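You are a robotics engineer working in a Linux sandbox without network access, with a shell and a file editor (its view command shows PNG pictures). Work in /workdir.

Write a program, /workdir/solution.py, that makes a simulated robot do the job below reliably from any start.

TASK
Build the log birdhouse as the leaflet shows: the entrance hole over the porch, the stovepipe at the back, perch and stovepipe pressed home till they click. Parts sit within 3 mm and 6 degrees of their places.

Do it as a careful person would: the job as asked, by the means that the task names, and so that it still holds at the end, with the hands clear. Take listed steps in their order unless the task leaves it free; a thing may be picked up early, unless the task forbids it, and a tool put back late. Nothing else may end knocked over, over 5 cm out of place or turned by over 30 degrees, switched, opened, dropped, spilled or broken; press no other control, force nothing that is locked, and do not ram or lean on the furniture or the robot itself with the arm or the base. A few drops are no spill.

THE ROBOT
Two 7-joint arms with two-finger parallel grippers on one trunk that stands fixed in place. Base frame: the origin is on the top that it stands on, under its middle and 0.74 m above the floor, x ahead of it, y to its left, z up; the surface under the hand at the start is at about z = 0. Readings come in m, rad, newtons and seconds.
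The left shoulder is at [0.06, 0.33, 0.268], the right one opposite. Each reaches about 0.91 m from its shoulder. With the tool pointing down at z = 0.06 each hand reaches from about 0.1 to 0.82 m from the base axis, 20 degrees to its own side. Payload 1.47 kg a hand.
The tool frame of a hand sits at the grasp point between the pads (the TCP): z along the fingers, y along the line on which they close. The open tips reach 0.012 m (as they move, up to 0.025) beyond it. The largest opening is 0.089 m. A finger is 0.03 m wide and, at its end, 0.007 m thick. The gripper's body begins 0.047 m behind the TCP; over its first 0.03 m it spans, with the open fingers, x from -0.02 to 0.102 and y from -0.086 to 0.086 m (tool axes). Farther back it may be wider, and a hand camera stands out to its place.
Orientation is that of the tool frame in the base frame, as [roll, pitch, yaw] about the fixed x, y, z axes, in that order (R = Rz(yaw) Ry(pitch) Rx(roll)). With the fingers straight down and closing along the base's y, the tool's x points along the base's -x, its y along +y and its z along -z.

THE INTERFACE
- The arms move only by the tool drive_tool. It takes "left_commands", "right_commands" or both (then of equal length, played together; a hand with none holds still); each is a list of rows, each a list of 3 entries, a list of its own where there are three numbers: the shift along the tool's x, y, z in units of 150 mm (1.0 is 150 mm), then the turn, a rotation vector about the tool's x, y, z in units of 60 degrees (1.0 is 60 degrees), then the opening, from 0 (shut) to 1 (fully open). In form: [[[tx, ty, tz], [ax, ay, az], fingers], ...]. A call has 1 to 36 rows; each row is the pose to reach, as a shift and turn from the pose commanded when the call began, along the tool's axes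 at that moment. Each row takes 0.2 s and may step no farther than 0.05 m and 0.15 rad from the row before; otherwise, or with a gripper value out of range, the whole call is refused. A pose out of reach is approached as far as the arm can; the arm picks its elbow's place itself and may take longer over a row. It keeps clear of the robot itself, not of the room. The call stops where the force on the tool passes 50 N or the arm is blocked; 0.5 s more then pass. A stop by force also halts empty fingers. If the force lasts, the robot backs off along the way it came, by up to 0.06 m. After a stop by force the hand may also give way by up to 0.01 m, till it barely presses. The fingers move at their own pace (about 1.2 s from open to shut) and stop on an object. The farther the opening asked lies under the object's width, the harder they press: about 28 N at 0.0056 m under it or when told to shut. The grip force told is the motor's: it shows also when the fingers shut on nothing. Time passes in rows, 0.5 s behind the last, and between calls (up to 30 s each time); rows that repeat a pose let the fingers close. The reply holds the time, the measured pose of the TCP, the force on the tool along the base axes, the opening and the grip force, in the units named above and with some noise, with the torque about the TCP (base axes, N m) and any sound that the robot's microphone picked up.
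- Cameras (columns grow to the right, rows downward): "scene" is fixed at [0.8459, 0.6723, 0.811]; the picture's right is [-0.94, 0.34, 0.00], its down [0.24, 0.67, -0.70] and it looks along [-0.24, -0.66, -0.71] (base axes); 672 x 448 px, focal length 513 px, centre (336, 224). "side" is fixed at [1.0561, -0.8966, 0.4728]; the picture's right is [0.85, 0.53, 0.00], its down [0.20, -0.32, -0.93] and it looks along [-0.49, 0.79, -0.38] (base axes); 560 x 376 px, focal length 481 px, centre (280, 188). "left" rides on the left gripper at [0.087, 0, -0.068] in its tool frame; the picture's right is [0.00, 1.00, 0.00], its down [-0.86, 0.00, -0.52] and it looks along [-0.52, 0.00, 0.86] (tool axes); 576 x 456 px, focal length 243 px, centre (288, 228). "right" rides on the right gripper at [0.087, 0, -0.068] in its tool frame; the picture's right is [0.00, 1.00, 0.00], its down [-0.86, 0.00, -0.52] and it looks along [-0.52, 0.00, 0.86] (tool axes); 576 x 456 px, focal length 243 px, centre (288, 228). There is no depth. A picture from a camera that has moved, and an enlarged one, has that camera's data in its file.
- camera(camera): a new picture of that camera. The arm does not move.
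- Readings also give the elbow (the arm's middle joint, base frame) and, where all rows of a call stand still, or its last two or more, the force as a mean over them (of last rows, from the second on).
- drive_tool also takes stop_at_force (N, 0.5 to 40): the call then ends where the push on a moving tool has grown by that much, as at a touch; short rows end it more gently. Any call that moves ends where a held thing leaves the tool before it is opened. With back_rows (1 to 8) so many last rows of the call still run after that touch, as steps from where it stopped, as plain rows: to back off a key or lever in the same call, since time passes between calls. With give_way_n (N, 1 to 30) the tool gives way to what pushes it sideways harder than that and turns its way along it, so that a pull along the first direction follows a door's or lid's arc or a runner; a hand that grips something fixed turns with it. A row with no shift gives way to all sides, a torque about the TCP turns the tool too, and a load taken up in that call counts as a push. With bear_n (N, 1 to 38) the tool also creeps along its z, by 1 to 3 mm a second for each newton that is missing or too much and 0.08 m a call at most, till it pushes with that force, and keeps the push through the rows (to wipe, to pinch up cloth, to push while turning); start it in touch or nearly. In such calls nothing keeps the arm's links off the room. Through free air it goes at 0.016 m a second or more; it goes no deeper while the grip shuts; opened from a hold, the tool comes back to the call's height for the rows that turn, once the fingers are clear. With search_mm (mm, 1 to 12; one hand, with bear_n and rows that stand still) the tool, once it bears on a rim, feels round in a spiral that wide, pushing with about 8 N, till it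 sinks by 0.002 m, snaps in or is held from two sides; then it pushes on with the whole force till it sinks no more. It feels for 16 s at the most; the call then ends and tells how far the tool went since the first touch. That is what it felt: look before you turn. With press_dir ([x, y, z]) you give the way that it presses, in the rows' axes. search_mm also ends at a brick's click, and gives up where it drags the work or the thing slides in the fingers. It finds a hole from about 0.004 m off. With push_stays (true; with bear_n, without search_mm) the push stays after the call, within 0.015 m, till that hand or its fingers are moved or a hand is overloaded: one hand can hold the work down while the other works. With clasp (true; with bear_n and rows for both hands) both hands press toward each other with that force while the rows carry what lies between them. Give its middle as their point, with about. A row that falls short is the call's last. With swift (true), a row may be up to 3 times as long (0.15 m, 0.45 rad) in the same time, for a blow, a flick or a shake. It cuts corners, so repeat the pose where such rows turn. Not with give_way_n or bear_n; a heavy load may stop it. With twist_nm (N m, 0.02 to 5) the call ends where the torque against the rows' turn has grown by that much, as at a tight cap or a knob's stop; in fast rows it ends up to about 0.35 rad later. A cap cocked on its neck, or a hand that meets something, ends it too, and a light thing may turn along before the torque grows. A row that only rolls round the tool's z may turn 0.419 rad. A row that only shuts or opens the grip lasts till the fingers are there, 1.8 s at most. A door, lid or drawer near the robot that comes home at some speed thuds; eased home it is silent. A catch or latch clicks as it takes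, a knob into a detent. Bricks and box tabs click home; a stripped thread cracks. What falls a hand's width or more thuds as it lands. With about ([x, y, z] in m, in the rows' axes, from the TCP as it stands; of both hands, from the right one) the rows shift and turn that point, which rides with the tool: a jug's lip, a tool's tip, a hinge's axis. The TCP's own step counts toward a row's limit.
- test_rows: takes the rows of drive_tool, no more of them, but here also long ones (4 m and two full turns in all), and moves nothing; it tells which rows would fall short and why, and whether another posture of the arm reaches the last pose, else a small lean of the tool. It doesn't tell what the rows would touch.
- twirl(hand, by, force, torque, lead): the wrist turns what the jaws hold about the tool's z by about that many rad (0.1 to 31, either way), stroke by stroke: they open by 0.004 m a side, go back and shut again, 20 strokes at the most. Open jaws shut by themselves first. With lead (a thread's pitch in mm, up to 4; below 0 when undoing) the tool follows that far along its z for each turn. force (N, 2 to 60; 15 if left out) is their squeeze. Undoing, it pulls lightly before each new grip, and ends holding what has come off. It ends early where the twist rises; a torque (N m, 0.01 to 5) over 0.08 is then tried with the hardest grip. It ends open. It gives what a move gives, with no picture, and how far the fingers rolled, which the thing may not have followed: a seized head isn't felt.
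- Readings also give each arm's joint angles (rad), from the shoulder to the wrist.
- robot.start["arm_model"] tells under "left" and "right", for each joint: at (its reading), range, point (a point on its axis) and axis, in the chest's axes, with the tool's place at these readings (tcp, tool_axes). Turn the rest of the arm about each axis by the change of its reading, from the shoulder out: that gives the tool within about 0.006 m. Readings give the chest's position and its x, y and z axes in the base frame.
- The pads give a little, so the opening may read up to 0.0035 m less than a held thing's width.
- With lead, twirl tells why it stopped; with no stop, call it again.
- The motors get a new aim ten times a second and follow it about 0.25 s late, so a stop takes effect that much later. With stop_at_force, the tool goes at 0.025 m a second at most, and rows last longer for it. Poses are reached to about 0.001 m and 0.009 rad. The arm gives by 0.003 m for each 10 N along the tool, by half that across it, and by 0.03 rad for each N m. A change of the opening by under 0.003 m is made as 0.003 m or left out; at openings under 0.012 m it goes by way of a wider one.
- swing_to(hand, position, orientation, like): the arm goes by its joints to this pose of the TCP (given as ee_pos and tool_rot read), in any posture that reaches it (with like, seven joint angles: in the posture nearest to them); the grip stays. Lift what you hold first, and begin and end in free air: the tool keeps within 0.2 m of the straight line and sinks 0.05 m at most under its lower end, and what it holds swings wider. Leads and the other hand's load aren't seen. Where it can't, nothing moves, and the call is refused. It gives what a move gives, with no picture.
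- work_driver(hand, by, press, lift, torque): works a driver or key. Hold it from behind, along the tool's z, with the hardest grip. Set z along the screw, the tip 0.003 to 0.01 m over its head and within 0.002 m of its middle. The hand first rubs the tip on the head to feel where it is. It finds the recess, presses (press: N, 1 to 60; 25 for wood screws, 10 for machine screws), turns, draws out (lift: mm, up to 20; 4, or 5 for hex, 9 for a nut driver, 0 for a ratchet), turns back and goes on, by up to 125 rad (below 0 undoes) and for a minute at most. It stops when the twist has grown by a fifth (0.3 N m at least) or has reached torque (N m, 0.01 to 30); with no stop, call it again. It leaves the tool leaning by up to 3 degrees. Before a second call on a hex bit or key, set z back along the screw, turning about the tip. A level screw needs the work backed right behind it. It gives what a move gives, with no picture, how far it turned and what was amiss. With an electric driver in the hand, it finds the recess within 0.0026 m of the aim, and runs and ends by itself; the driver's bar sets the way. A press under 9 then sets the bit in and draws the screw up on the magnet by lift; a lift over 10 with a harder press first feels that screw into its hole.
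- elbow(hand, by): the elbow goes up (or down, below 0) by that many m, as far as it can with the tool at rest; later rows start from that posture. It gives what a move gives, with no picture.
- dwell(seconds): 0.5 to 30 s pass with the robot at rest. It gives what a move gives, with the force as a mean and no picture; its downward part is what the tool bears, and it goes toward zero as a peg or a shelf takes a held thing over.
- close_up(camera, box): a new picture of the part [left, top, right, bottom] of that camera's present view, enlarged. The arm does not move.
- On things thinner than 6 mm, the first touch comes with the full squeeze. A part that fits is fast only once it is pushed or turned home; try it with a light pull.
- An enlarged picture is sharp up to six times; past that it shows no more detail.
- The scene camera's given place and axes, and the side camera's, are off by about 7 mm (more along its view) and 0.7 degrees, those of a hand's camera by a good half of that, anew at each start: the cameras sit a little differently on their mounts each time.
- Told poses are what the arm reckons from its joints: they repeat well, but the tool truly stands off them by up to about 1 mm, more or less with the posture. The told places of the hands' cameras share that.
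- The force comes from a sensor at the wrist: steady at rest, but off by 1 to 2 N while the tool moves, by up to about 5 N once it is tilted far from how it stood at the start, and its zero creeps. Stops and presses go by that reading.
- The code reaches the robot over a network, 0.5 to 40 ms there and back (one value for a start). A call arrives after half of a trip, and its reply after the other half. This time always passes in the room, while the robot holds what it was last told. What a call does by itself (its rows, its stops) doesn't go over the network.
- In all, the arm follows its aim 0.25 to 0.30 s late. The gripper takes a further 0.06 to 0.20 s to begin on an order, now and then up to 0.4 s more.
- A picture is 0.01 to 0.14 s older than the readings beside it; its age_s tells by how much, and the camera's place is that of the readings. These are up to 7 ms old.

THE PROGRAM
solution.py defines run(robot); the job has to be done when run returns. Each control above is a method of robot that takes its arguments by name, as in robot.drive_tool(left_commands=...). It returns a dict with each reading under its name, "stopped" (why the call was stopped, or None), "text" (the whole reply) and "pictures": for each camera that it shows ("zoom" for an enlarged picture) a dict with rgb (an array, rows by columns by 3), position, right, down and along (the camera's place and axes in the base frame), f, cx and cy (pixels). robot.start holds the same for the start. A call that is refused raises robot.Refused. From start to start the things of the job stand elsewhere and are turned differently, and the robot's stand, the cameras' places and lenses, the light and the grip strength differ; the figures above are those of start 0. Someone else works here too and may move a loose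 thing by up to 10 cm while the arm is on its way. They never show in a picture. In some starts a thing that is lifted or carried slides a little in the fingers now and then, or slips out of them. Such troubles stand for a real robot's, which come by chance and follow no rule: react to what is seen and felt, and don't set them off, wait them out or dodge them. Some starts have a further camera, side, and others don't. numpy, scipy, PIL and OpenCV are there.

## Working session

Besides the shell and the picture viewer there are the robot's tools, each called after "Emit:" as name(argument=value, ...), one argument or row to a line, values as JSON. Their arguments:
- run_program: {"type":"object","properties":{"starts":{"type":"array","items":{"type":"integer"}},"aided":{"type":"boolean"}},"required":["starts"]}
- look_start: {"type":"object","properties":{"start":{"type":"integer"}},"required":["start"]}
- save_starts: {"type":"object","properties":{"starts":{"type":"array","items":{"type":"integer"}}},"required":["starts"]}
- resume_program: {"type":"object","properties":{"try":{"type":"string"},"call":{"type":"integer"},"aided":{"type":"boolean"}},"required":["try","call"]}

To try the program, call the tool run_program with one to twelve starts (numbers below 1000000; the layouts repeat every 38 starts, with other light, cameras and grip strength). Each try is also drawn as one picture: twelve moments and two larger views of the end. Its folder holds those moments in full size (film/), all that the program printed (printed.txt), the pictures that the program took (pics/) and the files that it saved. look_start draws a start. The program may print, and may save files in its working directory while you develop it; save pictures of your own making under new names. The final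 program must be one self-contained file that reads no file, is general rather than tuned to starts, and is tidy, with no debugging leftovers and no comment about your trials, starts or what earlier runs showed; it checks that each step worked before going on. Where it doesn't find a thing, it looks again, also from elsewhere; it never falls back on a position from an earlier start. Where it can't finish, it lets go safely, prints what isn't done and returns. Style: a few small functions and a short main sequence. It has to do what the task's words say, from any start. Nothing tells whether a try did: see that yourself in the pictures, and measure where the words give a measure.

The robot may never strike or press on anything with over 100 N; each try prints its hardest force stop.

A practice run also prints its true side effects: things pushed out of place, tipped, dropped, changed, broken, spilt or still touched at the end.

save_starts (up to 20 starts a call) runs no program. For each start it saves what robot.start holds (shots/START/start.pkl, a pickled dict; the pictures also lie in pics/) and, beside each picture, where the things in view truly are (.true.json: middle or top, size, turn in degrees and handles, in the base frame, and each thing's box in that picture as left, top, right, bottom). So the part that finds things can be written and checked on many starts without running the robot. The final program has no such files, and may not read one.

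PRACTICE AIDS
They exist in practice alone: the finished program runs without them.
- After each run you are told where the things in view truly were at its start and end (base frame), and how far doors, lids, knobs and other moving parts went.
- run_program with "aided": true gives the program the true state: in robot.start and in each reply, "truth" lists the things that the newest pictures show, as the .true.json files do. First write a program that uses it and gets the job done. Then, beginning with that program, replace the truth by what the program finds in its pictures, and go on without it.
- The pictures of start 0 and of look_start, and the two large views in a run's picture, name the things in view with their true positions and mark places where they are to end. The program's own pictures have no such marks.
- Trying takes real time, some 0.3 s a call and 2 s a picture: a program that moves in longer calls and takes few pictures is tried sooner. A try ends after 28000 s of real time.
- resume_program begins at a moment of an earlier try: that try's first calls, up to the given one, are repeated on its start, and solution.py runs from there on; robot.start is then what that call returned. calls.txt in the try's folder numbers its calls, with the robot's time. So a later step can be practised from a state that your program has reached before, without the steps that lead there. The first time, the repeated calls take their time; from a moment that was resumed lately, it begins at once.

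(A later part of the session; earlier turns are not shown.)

Emit:
run_program(
  starts=[15],
)

```text
start 15: the program ran to its end; ended at 142 s after 67 calls; force stops 0; side effects: none; picture: runs/014_start15/film.png
truly, at the start (base frame, m): split sill log middle [0.686, 0.0, 0.014], turned 90.0 degrees; split sill log middle [0.634, 0.0, 0.014], turned 90.0 degrees; notched log middle [0.67, -0.2, 0.02], turned 90.0 degrees; notched log middle [0.67, -0.37, 0.02], turned 90.0 degrees; notched log middle [0.616, -0.2, 0.02], turned 90.0 degrees; notched log middle [0.617, -0.397, 0.02], turned 80.0 degrees; notched log middle [0.562, -0.2, 0.02], turned 90.0 degrees; notched log middle [0.562, -0.37, 0.02], turned 90.0 degrees; notched log middle [0.508, -0.2, 0.02], turned 90.0 degrees; notched log middle [0.508, -0.37, 0.02], turned 90.0 degrees; notched log middle [0.454, -0.2, 0.02], turned 90.0 degrees; notched log middle [0.454, -0.37, 0.02], turned 90.0 degrees; notched log middle [0.349, -0.111, 0.011], turned -90.0 degrees; notched log middle [0.4, -0.37, 0.02], turned 90.0 degrees; entrance gable middle [0.465, 0.135, 0.049], turned 180.0 degrees; plain gable middle [0.465, 0.195, 0.049], turned 180.0 degrees
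truly, at the end (base frame, m): split sill log middle [0.686, 0.0, 0.014], turned 90.0 degrees; split sill log middle [0.465, 0.048, 0.026], turned 0.0 degrees; notched log middle [0.67, -0.2, 0.02], turned 90.0 degrees; notched log middle [0.67, -0.37, 0.02], turned 90.0 degrees; notched log middle [0.616, -0.2, 0.02], turned 90.0 degrees; notched log middle [0.617, -0.397, 0.02], turned 80.0 degrees; notched log middle [0.562, -0.2, 0.02], turned 90.0 degrees; notched log middle [0.562, -0.37, 0.02], turned 90.0 degrees; notched log middle [0.508, -0.2, 0.02], turned 90.0 degrees; notched log middle [0.508, -0.37, 0.02], turned 90.0 degrees; notched log middle [0.454, -0.2, 0.02], turned 90.0 degrees; notched log middle [0.454, -0.37, 0.02], turned 90.0 degrees; notched log middle [0.349, -0.111, 0.011], turned -90.0 degrees; notched log middle [0.4, -0.37, 0.02], turned 90.0 degrees; entrance gable middle [0.465, 0.135, 0.049], turned 180.0 degrees; plain gable middle [0.465, 0.195, 0.049], turned 180.0 degrees
  49   84s FOUND; missing []
  49   84s STEP sill
  49   84s FETCH sill right cost 1.8 at [632.4  -0.3   8.2] to [464.1  47.8  20. ] tilt 2/0 G [ 0.   0.  26.9] open 32 real 81
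  52  118s  refine sill True sup 0.88 [ 0.4 -0.8  0.7 -1.5 -0.  -0.1] z 8.9 roll 0
  54  120s  refine sill True sup 0.94 [ 0.1  0.1 -0.7 -0.3 -0.1 -0.1] z 8.2 roll -0
  55  122s  feel (6,) short 1.1 F [ 0.2 -0.2  0.2]
  56  123s  feel (4, 1) short 1.0 F [ 0.3 -0.2  0.5]
  58  125s  fetched None gap 21.9
  60  130s  inhand None gap 21.9 sup 0.89 slip [ 0.1  0.  -0.5 -0.3  0.5 -0.1] vs goal [-0.2 -0.7 91.1 -0.1  0.5  0.1]
  62  134s  feel (3.5, 1.5) short 0.9 F [0.1 0.2 0. ]
  63  138s  feel (10,) short 0.6 F [ 0.2 -0.1  0.4]
  64  140s    stop: stopped in row 7 (right hand): the force on the tool changed by as much as was asked; the commanded pose now lies on the row's line, as far along as t
  64  140s  feel (4, 1) short 2.2 F [-0.1 -0.4  1.1]
  65  140s  inhand None gap 21.9 sup 0.71 slip [-0.   0.1 -0.5  0.5 -0.2 -0.1] vs goal [ 0.6  0.3 -0.7  0.5 -0.3  0. ]
  67  142s STEP sill
Traceback (most recent call last):
  File "solution.py", line 1201, in run
    try: _run(_Rec(robot))
         ~~~~^^^^^^^^^^^^^
  File "solution.py", line 1136, in run
    install(bench, name, bench.base.pose @ seat)
    ~~~~~~~^^^^^^^^^^^^^^^^^^^^^^^^^^^^^^^^^^^^^
  File "solution.py", line 1165, in g
    try: r=f(*a,**k)
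           ~^^^^^^^^
  File "solution.py", line 1124, in install
    raise Trouble('no grasp')
<run_path>.Trouble: no grasp
  67  142s END real 115
```

```bash
cd /workdir && ls && wc -l src/*.py dev/*.py && cat src/a_geom.py
```

```text
build.py
colstat.py
core0.py
dev
dv.py
kin.py
lib0.py
lib1.py
m3.py
m_base.py
m_grip.py
m_parts.py
m_parts2.py
montage.py
mount0.pkl
pics
runs
shapefit.py
shots
sol.py
solution.py
src
start0
t_b.py
t_c.py
t_col.py
t_f.py
t_g.py
t_ik.py
t_ik2.py
t_k.py
t_l.py
t_p.py
t_s.py
t_v.py
tools.py
v
  178 src/a_geom.py
  170 src/b_view.py
   88 src/b_zsearch.py
   49 src/b_zzfind.py
  148 src/c_arm.py
  165 src/d_plan.py
  197 src/e_bench.py
  142 src/f_build.py
   32 dev/collect.py
   15 dev/lean.py
   65 dev/log.py
    1 dev/logsonly.py
 1250 total
"""Builds the log birdhouse with two arms, guided by the cameras on their hands.

Lengths are in mm and angles in degrees (joint angles in rad); poses are 4 x 4 matrices.
"""
import functools
import itertools
from collections import Counter

import cv2
import numpy as np
from numpy.linalg import inv, norm
from scipy.spatial import ConvexHull
from scipy.spatial.transform import Rotation


class Trouble(Exception):
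    """A step did not go as it should have."""


# ---------------------------------------------------------------- poses

def frame(position=(0, 0, 0), rotation=np.eye(3)):
    pose = np.eye(4)
    pose[:3, :3], pose[:3, 3] = rotation, position
    return pose


def shift(x=0, y=0, z=0):
    return frame((x, y, z))


def twist(six):
    """The pose made of three shifts and a rotation vector."""
    return frame(six[:3], Rotation.from_rotvec(six[3:], degrees=True).as_matrix())


def untwist(pose):
    return np.r_[pose[:3, 3], Rotation.from_matrix(pose[:3, :3]).as_rotvec(degrees=True)]


def turn(axis, angle):
    return twist(np.eye(6)[3 + 'xyz'.index(axis)] * angle)


def carry(pose, points):
    """The points in the outer frame; the pose may be a stack of poses."""
    return points @ np.swapaxes(pose[..., :3, :3], -1, -2) + pose[..., None, :3, 3]


def apart(first, second):
    """Distance and angle between two poses."""
    step = untwist(inv(first) @ second)
    return norm(step[:3]), norm(step[3:])


def ramp(value, low, high):
    return np.clip((value - low) / (high - low), 0, 1)


DOWN = turn('x', 180)


# ---------------------------------------------------------------- shapes
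# A shape is a list of convex solids, each given by its corners and its colour.

CIRCLE = np.linspace(0, 2 * np.pi, 36, endpoint=False)


def lathe(*profile):
    """A solid round the x axis, from pairs of x and radius."""
    return np.array([(x, r * np.cos(a), r * np.sin(a)) for x, r in profile for a in CIRCLE])


def post(x, y, *profile):
    """A solid round an upright axis, from pairs of z and radius."""
    return lathe(*profile)[:, [1, 2, 0]] + (x, y, 0)


def box(xs, ys, zs):
    return np.array(list(itertools.product(xs, ys, zs)), float)


def bar(xs, section):
    """A solid along x, from the y and z of its section's corners."""
    return np.array([(x, y, z) for x in xs for y, z in section], float)


def billet(xs, low, high):
    """A length of round log, sawn flat at two heights."""
    z = np.clip(11 * np.sin(CIRCLE), low, high)
    return bar(xs, np.c_[np.sign(np.cos(CIRCLE)) * np.sqrt(121 - z * z), z])


def notched(colour, low):
    floor = max(low, -5.25)
    return ([(billet((-70, 70), floor, 5.25), colour)]
            + [(billet(xs, low, 10.5), colour) for xs in ((-70, -59.7), (-36.3, 36.3), (59.7, 70))]
            + [(post(x, 0, (5.25, 3.7)), 'hole') for x in (-PIN, PIN)])


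def fingertip(gap):
    """How far the fingertips reach beyond the TCP."""
    return np.sqrt(55 ** 2 - (gap / 2 - 9) ** 2) - 30.1


def pads(gap):
    tip = fingertip(gap)
    arc = [(11 + 4 * np.sin(a), tip - 4 + 4 * np.cos(a)) for a in CIRCLE[:10:3]] + [(15, tip - 39)]
    return [(np.array([(s * x, side * y, z) for x, z in arc for s in (-1, 1) for y in (gap / 2, gap / 2 + 6.5)]),
             'black') for side in (-1, 1)]


def hand(gap):
    tip, y = fingertip(gap), gap / 2
    knuckle = (52 + 0.41 * gap, -36 - 0.35 * gap)
    finger = [bar((-11, 11), [(y + 2, tip - 10), (y + 13, tip - 10), (y + 32, tip - 58), (y + 2, tip - 58)]),
              bar((-15, 15), [(y + 1, tip - 39), (y + 17, tip - 39), (27, -60), (12, -60)]),
              bar((-8, 8), [(y + 20, tip - 50), knuckle, (50, -85), (y + 20, -60)])]
    body = [np.r_[box((-20, 28), (-50, 50), [-47]), box((-38, 38), (-48, 48), [-150])],
            box((-45, 45), (-45, 45), (-290, -150)), box((-57, -30), (-20, 20), (-122, -84)),
            np.r_[box((76, 106), (-12, 12), (-96, -64)), box([38], (-6, 6), (-126, -112))]]
    return pads(gap) + [(solid, 'black') for solid in finger + [f * (1, -1, 1) for f in finger] + body]


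PIN, PORCH, PEG, RIDGE = 48, 100, -55, 89
BACK = 40
SHAPES = {
    'base': [(post(PORCH, 0, (0, 4.1)), 'hole')]
            + [(post(x, y, (0, 2.7), (78, 2.7), (81, 1.8)), 'bark') for x in (-PIN, PIN) for y in (-PIN, PIN)],
    'leaflet': [(bar((0, -1.5), [(-210, 0), (210, 0), (-210, 297), (210, 297)]) @ turn('y', 28)[:3, :3], 'paper')],
    'sill': notched('pale', 0),
    'log': notched('bark', -10.5),
    'gable': [(billet((-70, 70), -10.5, 9.8), 'bark'),
              (bar((-4.9, 4.9), [(-70, 9.8), (-70, 10.9), (0, 68.7), (70, 10.9), (70, 9.8)])[:, [1, 0, 2]], 'plank')],
    'roof': [(bar((-78, 78), [(s * 83.2, 3.4), (s * 79.8, -0.7), (0, 69.6), (0, 76.5)]), 'green') for s in (-1, 1)]
            + [(bar((-81.8, 81.8), [(s * y, z) for s in (-1, 1) for y, z in ((8, 68.5), (8, 86), (5, RIDGE))]), 'bark'),
               (post(PEG, 0, (RIDGE, 3.2), (RIDGE + 8, 2.6)), 'peg')],
    'perch': [(lathe((-9.7, 3), (-7.3, 4), (0, 4)), 'bark'), (lathe((0, 7.9), (6, 7.1)), 'bark'),
              (lathe((0, 7.1), (62, 7.1)), 'bark'), (lathe((61.5, 7.5), (65, 11), (69.3, 11), (70.8, 8.7)), 'bark')],
    'stovepipe': [(lathe((0, 8), (9, 8)), 'steel'), (lathe((9, 7.5), (27.6, 7.5)), 'steel'),
                  (lathe((27.6, 11.6), (28.7, 11.6), (36.2, 0.4)), 'steel')],
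}
ENTRANCE = [(lathe((y, 14))[:, [1, 0, 2]] + (0, 0, 26.3), 'rim') for y in (-4.9, 4.9)]


JIG = [(box((-105, 247), (-450, 450), [-11]), 'board'), (box((-83, 133), (-88, 88), [0]), 'board'),
       (post(170.5, 189, (0, 11)), 'board')]


def skin(solids, spacing):
    """Points spread over the surfaces of convex solids."""
    points = []
    for corners in solids:
        for a, b, c in corners[ConvexHull(corners).simplices]:
            a, b, c = min((a, b, c), (b, c, a), (c, a, b), key=lambda ends: norm(ends[1] - ends[2]))
            u, v = np.meshgrid(*(np.linspace(0, 1, int(norm(side) / spacing) + 2) for side in (b - a, c - b)))
            points.append(a + u.reshape(-1, 1) * (b - a + v.reshape(-1, 1) * (c - b)))
    points = np.concatenate(points)
    return points[np.unique(np.rint(points / (0.8 * spacing)), axis=0, return_index=True)[1]].astype(np.float32)


@functools.cache
def part_skin(kind, spacing):
    return skin([corners for corners, colour in SHAPES[kind] if colour != 'hole'], spacing)


@functools.cache
def hand_skin(shut, opening):
    """The room that a hand needs to open and to draw back."""
    swept = [np.r_[a, b, b - (0, 0, BACK)] for (a, _), (b, _) in zip(hand(shut), hand(opening))]
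    tips = [np.r_[a, b] for (a, _), (b, _) in zip(pads(shut), pads(opening))]
    return np.concatenate(tips + [skin(swept[:4] + swept[5:6], 4), skin(swept[4:5] + swept[6:], 9)]).astype(np.float32)


class Part:
    def __init__(self, kind, pose):
        self.kind, self.pose, self.shape = kind, pose, SHAPES[kind]
        self.name, self.placed = kind, False
```

```bash
cd /workdir && cat src/c_arm.py src/d_plan.py
```

```text
# ---------------------------------------------------------------- the arms

class Arm:
    def __init__(self, robot, name):
        self.robot, self.name, self.side = robot, name, 1 if name == 'left' else -1
        model, chest = robot.start['arm_model'][name], np.multiply(robot.start['chest position'], 1000)
        self.rest, self.axes = np.array(model['at']), np.array(model['axis'])
        self.axes /= norm(self.axes, axis=1)[:, None]
        self.pivots = np.multiply(model['point'], 1000) + chest
        self.rest_tool = frame(np.multiply(model['tcp'], 1000) + chest, np.transpose(model['tool_axes']))
        self.limits = np.transpose(model['range'])
        self.lens, self.offset, self.board_colour, self.leaflet = LENS, np.zeros(3), None, None
        self.parking = shift(380, self.side * 350, 270) @ turn('z', self.side * 90) @ DOWN
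        self.read(robot.start)
        self.aim, self.opening = self.tool, self.gap

    def shift_by(self, offset):
        """Corrects where the arm reckons that it is."""
        self.offset, self.aim = self.offset + offset, shift(*offset) @ self.aim

    def read(self, reply):
        def reading(key):
            return np.array(reply[f'{self.name}_{key}'])
        rotation = Rotation.from_euler('xyz', reading('tool_rot')).as_matrix()
        self.tool = frame(reading('ee_pos') * 1000 + self.offset, rotation)
        self.joints, self.gap, self.force = reading('joint angles'), reading('finger_gap') * 1000, reading('force')
        self.reply = reply

    def chain(self, joints):
        """For rows of joint angles: the tool's pose, and the place and direction of each joint's axis."""
        pose, pivots, axes = np.tile(np.eye(4), (len(joints), 1, 1)), [], []
        for angles, pivot, axis in zip((joints - self.rest).T, self.pivots, self.axes):
            pivots.append(carry(pose, pivot[None])[:, 0])
            axes.append(pose[:, :3, :3] @ axis)
            step = np.tile(np.eye(4), (len(joints), 1, 1))
            step[:, :3, :3] = Rotation.from_rotvec(angles[:, None] * axis).as_matrix()
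            step[:, :3, 3] = pivot - step[:, :3, :3] @ pivot
            pose = pose @ step
        return pose @ self.rest_tool, np.stack(pivots, 1), np.stack(axes, 1)

    def postures(self, poses):
        """Elbow-up joint angles for each pose, and how strained they are (infinitely, where it is out of reach)."""
        out = poses[:, :2, 3] - self.pivots[0, :2]
        joints = np.tile([0, 0.2, 0, 1.7, 0, 1.25, 0], (len(poses), 1))
        joints[:, 0] = np.arctan2(out[:, 1], out[:, 0]) * np.sign(self.axes[0, 2])
        left_over = poses[:, :3, :3].transpose(0, 2, 1) @ self.chain(joints)[0][:, :3, :3]
        joints[:, 6] = -np.arctan2(left_over[:, 1, 0] - left_over[:, 0, 1], left_over[:, 0, 0] + left_over[:, 1, 1])
        joints[:, 6] *= np.sign(self.axes[6] @ self.rest_tool[:3, 2])
        for _ in range(14):
            tool, pivots, axes = self.chain(joints)
            error = np.c_[(poses[:, :3, 3] - tool[:, :3, 3]) / 300,
                          Rotation.from_matrix(poses[:, :3, :3] @ tool[:, :3, :3].transpose(0, 2, 1)).as_rotvec()]
            rates = np.concatenate([np.cross(axes, tool[:, None, :3, 3] - pivots) / 300, axes], 2)
            rates[:, 2] = 0
            step = np.linalg.solve(rates @ rates.transpose(0, 2, 1) + 0.002 * np.eye(7), rates @ error[..., None])
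            joints += step[..., 0].clip(-0.5, 0.5)
        joints[:, 6] = (joints[:, 6] + np.pi) % (2 * np.pi) - np.pi
        fine = (norm(error, axis=1) < 0.01) & ((joints > self.limits[0] + 0.15) & (joints < self.limits[1] - 0.15)).all(1)
        room = self.room(joints)
        fine &= (joints[:, 3] > 0.45) & (joints[:, 5] > 0.3) & (np.abs(joints[:, 4]) < 2.2) & (room > 1.04)
        fine &= self.side * poses[:, 1, 3] > -170
        strain = (ramp(joints[:, 1], 0.7, 1.2) + ramp(joints[:, 5], 0.7, 0.3) + 0.1 * np.abs(joints[:, 6])
                  + ramp(room, 1.3, 1.12) + 12 * ramp(room, 1.12, 1.04))
        return joints, np.where(fine, strain, np.inf)

    def room(self, joints):
        """How far the leaflet's top edge is from the upper arm, in units of the arm's own half thickness."""
        if self.leaflet is None:
            return np.full(len(joints), 2.0)
        edge = carry(self.leaflet.pose, np.linspace(*self.leaflet.shape[0][0][2:4], 40)) - self.pivots[1]
        axes = self.chain(joints)[2]
        beside, below = axes[:, 1] @ edge.T / 112, np.cross(axes[:, 1], axes[:, 2]) @ edge.T / 68
        return np.cbrt(np.abs(beside) ** 3 + np.abs(below) ** 3).min(1) + 0.15 * ramp(joints[:, 1], 0.6, 0.4)

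    def drive(self, poses, opening=None, **options):
        """Plays the poses as rows. Returns whether the robot stopped before their end."""
        self.opening = self.opening if opening is None else opening
        fingers = float(np.clip((self.opening - 0.5) / 88.5, 0, 1))
        for first in range(0, len(poses), 20):
            steps = [untwist(inv(self.aim) @ pose) for pose in poses[first:first + 20]]
            rows = [[(step[:3] / 150).tolist(), (step[3:] / 60).tolist(), fingers] for step in steps]
            self.read(self.robot.drive_tool(**{self.name + '_commands': rows}, **options))
            self.aim = poses[first:first + 20][-1]
            if self.reply['stopped'] or 'out of reach' in self.reply['text']:
                self.aim = self.tool
                return True
        return False

    def rows(self, start, goal, step=45):
        """Poses on the straight line to the goal."""
        six = untwist(inv(start) @ goal)
        count = int(max(norm(six[:3]) / step, norm(six[3:]) / 7.5)) + 1
        return [start @ twist(six * k / count) for k in range(1, count + 1)]

    def move(self, poses, opening=None, rest=0):
        """Goes through free air, then rests for some rows."""
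        if self.drive(poses + poses[-1:] * rest, opening):
            raise Trouble(f'the {self.name} arm was stopped ({self.reply["stopped"] or "out of reach"})')

    def slide(self, goal, opening=None, rest=0):
        self.move(self.rows(self.aim, goal), opening, rest)

    def feel(self, goal, force=5, step=15):
        """Goes toward the goal till it touches something. Returns how far short of the goal it is."""
        self.drive(self.rows(self.aim, goal, step), stop_at_force=force)
        return norm(goal[:3, 3] - self.tool[:3, 3])

    def grip(self, opening):
        self.drive([self.aim], opening)

    def turns(self, goal):
        """Orientations from here to the goal's, the way round that the joints allow."""
        joints, strain = self.postures(goal[None])
        if np.isinf(strain[0]):
            raise Trouble(f'the {self.name} arm cannot reach that far')
        fine = Rotation.from_matrix(self.chain(np.linspace(self.joints, joints[0], 30))[0][:, :3, :3])
        count = max((fine[1:] * fine[:-1].inv()).magnitude().max() * 29 / 0.12,
                    norm(goal[:2, 3] - self.aim[:2, 3]) / 35)
        return self.chain(np.linspace(self.joints, joints[0], int(count) + 2))[0]

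    def swing(self, goal):
        """Goes to the goal by the joints, into the elbow-up posture."""
        like = self.postures(goal[None])[0][0]
        self.read(self.robot.swing_to(hand=self.name, position=((goal[:3, 3] - self.offset) / 1000).tolist(),
                                      orientation=Rotation.from_matrix(goal[:3, :3]).as_euler('xyz').tolist(),
                                      like=like.tolist()))
        self.aim = goal

    def picture(self):
        view = View(self.robot.camera(camera=self.name)['pictures'][self.name], self)
        self.aim = view.tool
        return view

    def close_up(self, view, points):
        """An enlarged picture of the part of the view that holds the points."""
        places = view.project(points)
        half = view.size * np.clip(((np.ptp(places, axis=0) + 30) / view.size).max(), 0.25, 1) / 2
        middle = np.clip((places.min(0) + places.max(0)) / 2, half, view.size - half)
        corners = np.r_[middle - half, middle + half].astype(int).tolist()
        return View(self.robot.close_up(camera=self.name, box=corners)['pictures']['zoom'], self)


def viewpoint(target, distance, azimuth, elevation):
    """The tool's pose that puts its camera at this distance and bearing from the target."""
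    sight = turn('y', -22) @ shift(z=-distance)
    return shift(*target) @ turn('z', azimuth) @ turn('y', 90 - elevation) @ DOWN @ turn('y', 22) @ sight @ turn('y', 22) @ shift(*-LENS[:3, 3])


# ---------------------------------------------------------------- planning grasps

CORNER, CELLS = np.array([60, -760]), (860, 1520)


def heights(solids):
    """A map, in cells of 1 mm, of how high sets of points reach."""
    grid = np.zeros(CELLS, np.float32)
    for points in solids:
        np.maximum.at(grid, cells_of(points), points[:, 2].astype(np.float32))
    return grid


def cells_of(points):
    return tuple(np.clip(points[..., k] - (CORNER[k] - 0.5), 0, CELLS[k] - 1).astype(np.int32) for k in (0, 1))


def widen(grid, radius):
    return cv2.dilate(grid, cv2.getStructuringElement(cv2.MORPH_ELLIPSE * (radius < 10), (2 * radius + 1,) * 2))


def relief(parts):
    return heights(carry(part.pose, part_skin(part.kind, 1.5)) for part in parts)


def ground(base):
    grid = np.zeros(CELLS, np.float32)
    for corners in (carry(base.pose, corners) for corners, _ in JIG):
        rim = cv2.convexHull(np.rint(corners[:, :2] - CORNER)[:, ::-1].astype(np.int32))
        cv2.fillConvexPoly(grid, rim, corners[:, 2].mean())
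    return grid


class Clutter:
    """What stands in a hand's way."""

    def __init__(self, floor, parts):
        self.floor, self.things = floor, relief(parts)
        self.margins = [(widen(np.maximum(floor + over, self.things + beside * (self.things > 0)), beside), cost)
                        for beside, over, cost in ((1, 0.3, np.inf), (3, 0.3, 2), (6, 1.8, 0.6))]

    def cost(self, arm, tools, width, opening):
        """How awkward each of these poses is for the arm and its hand."""
        cost = arm.postures(tools)[1] if len(tools) else np.zeros(0)
        reached = np.isfinite(cost)
        points = carry(tools[reached].astype(np.float32), hand_skin(width, opening))
        cells = cells_of(points)
        for grid, penalty in self.margins:
            cost[reached] += np.where((grid[cells] > points[..., 2]).any(1), penalty, 0)
        free = np.isfinite(cost)
        if free.any():
            cost[free] += 0.2 * arm.postures(shift(z=110) @ tools[free])[1]
        return cost


# For each part: the width gripped, the height of the line gripped, and the choices of place along that line,
# of the fingers' reach below it, of the hand's pitch along it and of its lean across it.
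GRIPS = {
    'log': (22, 0, (0, 10, -10, 20, -20, 32, -32, 55, -55), (8, 5.5, 3), (0, 15, -15, 30, -30), (0, 8, -8, 15, -15, 21, -21)),
    'sill': (22, 0, (0, 10, -10, 20, -20, 35, -35, 55, -55), (-0.7, -2), (0, 12, -12, 25, -25, 40, -40), (0, 5, -5, 10, -10)),
    'gable': (10, 48, (0, 12, -12, 25, -25), (12, 4), (0, 15, -15, 30, -30), (0,)),
    'roof': (16, 80, (0, 15, -15, 30, -30), (5,), (0, 15, -15, 30, -30), (0,)),
    'perch': (14, 0, (30, 38, 22, 46, 14, 54, 6), (6.5, 4), (45, 35, 55, 25, 0, 15, -15, -30), (0, 10, -10)),
    'stovepipe': (16, 0, (9, 12, 6, 15, 3, 0, -4, -8), (7, 4.5), (45, 35, 55, 25, 0, 15, -15, -30), (0, 10, -10)),
}


def holds(kind, grasp):
    """The length over which the pads would grip the part; zero if the hand would be in its way."""
    width = GRIPS[kind][0]
    points = carry(inv(grasp).astype(np.float32), part_skin(kind, 2.5))
    points = points[points[:, 2] < fingertip(width) + 0.5]
    if any(((planes[:, :3] @ points.T + planes[:, 3:]).max(0) < 0).any() for planes in hand_planes(width + 2)):
        return 0
    between = points[(np.abs(points[:, 0]) < 15) & (points[:, 2] > fingertip(width) - 39)]
    touching = [between[side * between[:, 1] > width / 2 - 0.8, 0] for side in (-1, 1)]
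    return min(np.ptp(line) if len(line) else 0 for line in touching)


@functools.cache
def hand_planes(gap):
    return [np.float32(ConvexHull(corners).equations - (0, 0, 0, 4 * (k > 7)))
            for k, (corners, _) in enumerate(hand(gap))]


@functools.cache
def grasps(kind):
    """The tool's poses in the part's frame that hold it, and their costs, cheapest first."""
    width, height, places, reaches, pitches, leans = GRIPS[kind]
    found = []
    for place, reach, pitch, lean, flip in itertools.product(places, reaches, pitches, leans, (0, 180)):
        grasp = (shift(place, 0, height) @ turn('x', lean) @ shift(z=4 - reach) @ turn('y', pitch)
                 @ shift(-11 * np.sign(pitch)) @ turn('z', flip) @ DOWN @ shift(z=4 - fingertip(width)))
        length = holds(kind, grasp)
        if length > 5:
            found.append((abs(place - places[0]) / 25 + abs(pitch - pitches[0]) / 25 + abs(lean) / 12
                          + 0.5 * reaches.index(reach) + 3 * ramp(length, 16, 5), grasp))
    found.sort(key=lambda choice: choice[0])
    return np.array([cost for cost, _ in found]), np.array([grasp for _, grasp in found])


def roll(pose):
    return (np.degrees(np.arctan2(pose[2, 1], pose[2, 2])) + 90) % 180 - 90


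def unrolled(pose):
    return pose @ turn('x', -np.degrees(np.arctan2(pose[2, 1], pose[2, 2])))


class Move:
    """Which arm takes a part with which grasp and opening, and to which pose."""

    def __init__(self, cost, arm, part, grasp, opening, goal):
        self.cost, self.arm, self.part, self.grasp, self.opening, self.goal = cost, arm, part, grasp, opening, goal


def pickups(arm, part, clutter, batch=60):
    """Batches of the grasps that are free where the part lies: their least own cost, costs, grasps and opening."""
    costs, choices = grasps(part.kind)
    if part.kind == 'log':
        choices = turn('x', -roll(part.pose)) @ choices
    width = GRIPS[part.kind][0]
    for first in range(0, len(costs), batch):
        own, some = costs[first:first + batch], choices[first:first + batch]
        for play, penalty in ((10, 0), (5, 1)):
            cost = own + penalty + clutter.cost(arm, part.pose @ some, width, width + play)
            free = np.isfinite(cost)
            yield own[0], cost[free], some[free], width + play


def cheapest(arms, part, goals, clutter, limit=30):
    """The best way, if any, to bring the part to one of the goals, which come as pairs of cost and pose."""
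    best, width = None, GRIPS[part.kind][0]
    poses = np.array([pose for _, pose in goals])
    for arm in arms:
        for least, costs, some, opening in pickups(arm, part, clutter):
            if least + 1 > limit:
                break
            some, costs = some[costs < limit], costs[costs < limit]
            there = clutter.cost(arm, (poses[None] @ some[:, None]).reshape(-1, 4, 4), width, width + 6)
            total = there.reshape(len(some), len(goals)) + costs[:, None] + [cost for cost, _ in goals]
            if total.size and total.min() < limit:
                which, goal = np.unravel_index(total.argmin(), total.shape)
                limit, best = total.min(), Move(total.min(), arm, part, some[which], opening, poses[goal])
    return best


def seats(kind, pose):
    """The poses in which a hand may leave a part that belongs at this one, with their costs."""
    if kind in ('perch', 'stovepipe'):
        ways = [pose @ turn('x', angle) for angle in range(0, 360, 20)]
    else:
        ways = [pose] if kind == 'roof' else [pose, pose @ turn('z', 180)]
    return [(cost, shift(z=drop) @ way) for way in ways for cost, drop in ((0, 0), (2, 4))]


UPRIGHT = turn('y', -90)
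ACROSS = turn('z', 90)
STEPS = ([('perch', shift(PORCH) @ UPRIGHT), ('sill', shift(y=PIN)), ('sill', shift(y=-PIN))]
         + [('log', shift(side, 0, 10.5 * course) @ ACROSS if course % 2 else shift(0, side, 10.5 * course))
            for course in range(1, 7) for side in (PIN, -PIN)]
         + [('entrance gable', shift(PIN, 0, 73.5) @ ACROSS), ('plain gable', shift(-PIN, 0, 73.5) @ ACROSS),
            ('roof', shift(z=72.5)), ('stovepipe', shift(PEG, 0, 72.5 + RIDGE) @ UPRIGHT)])
```

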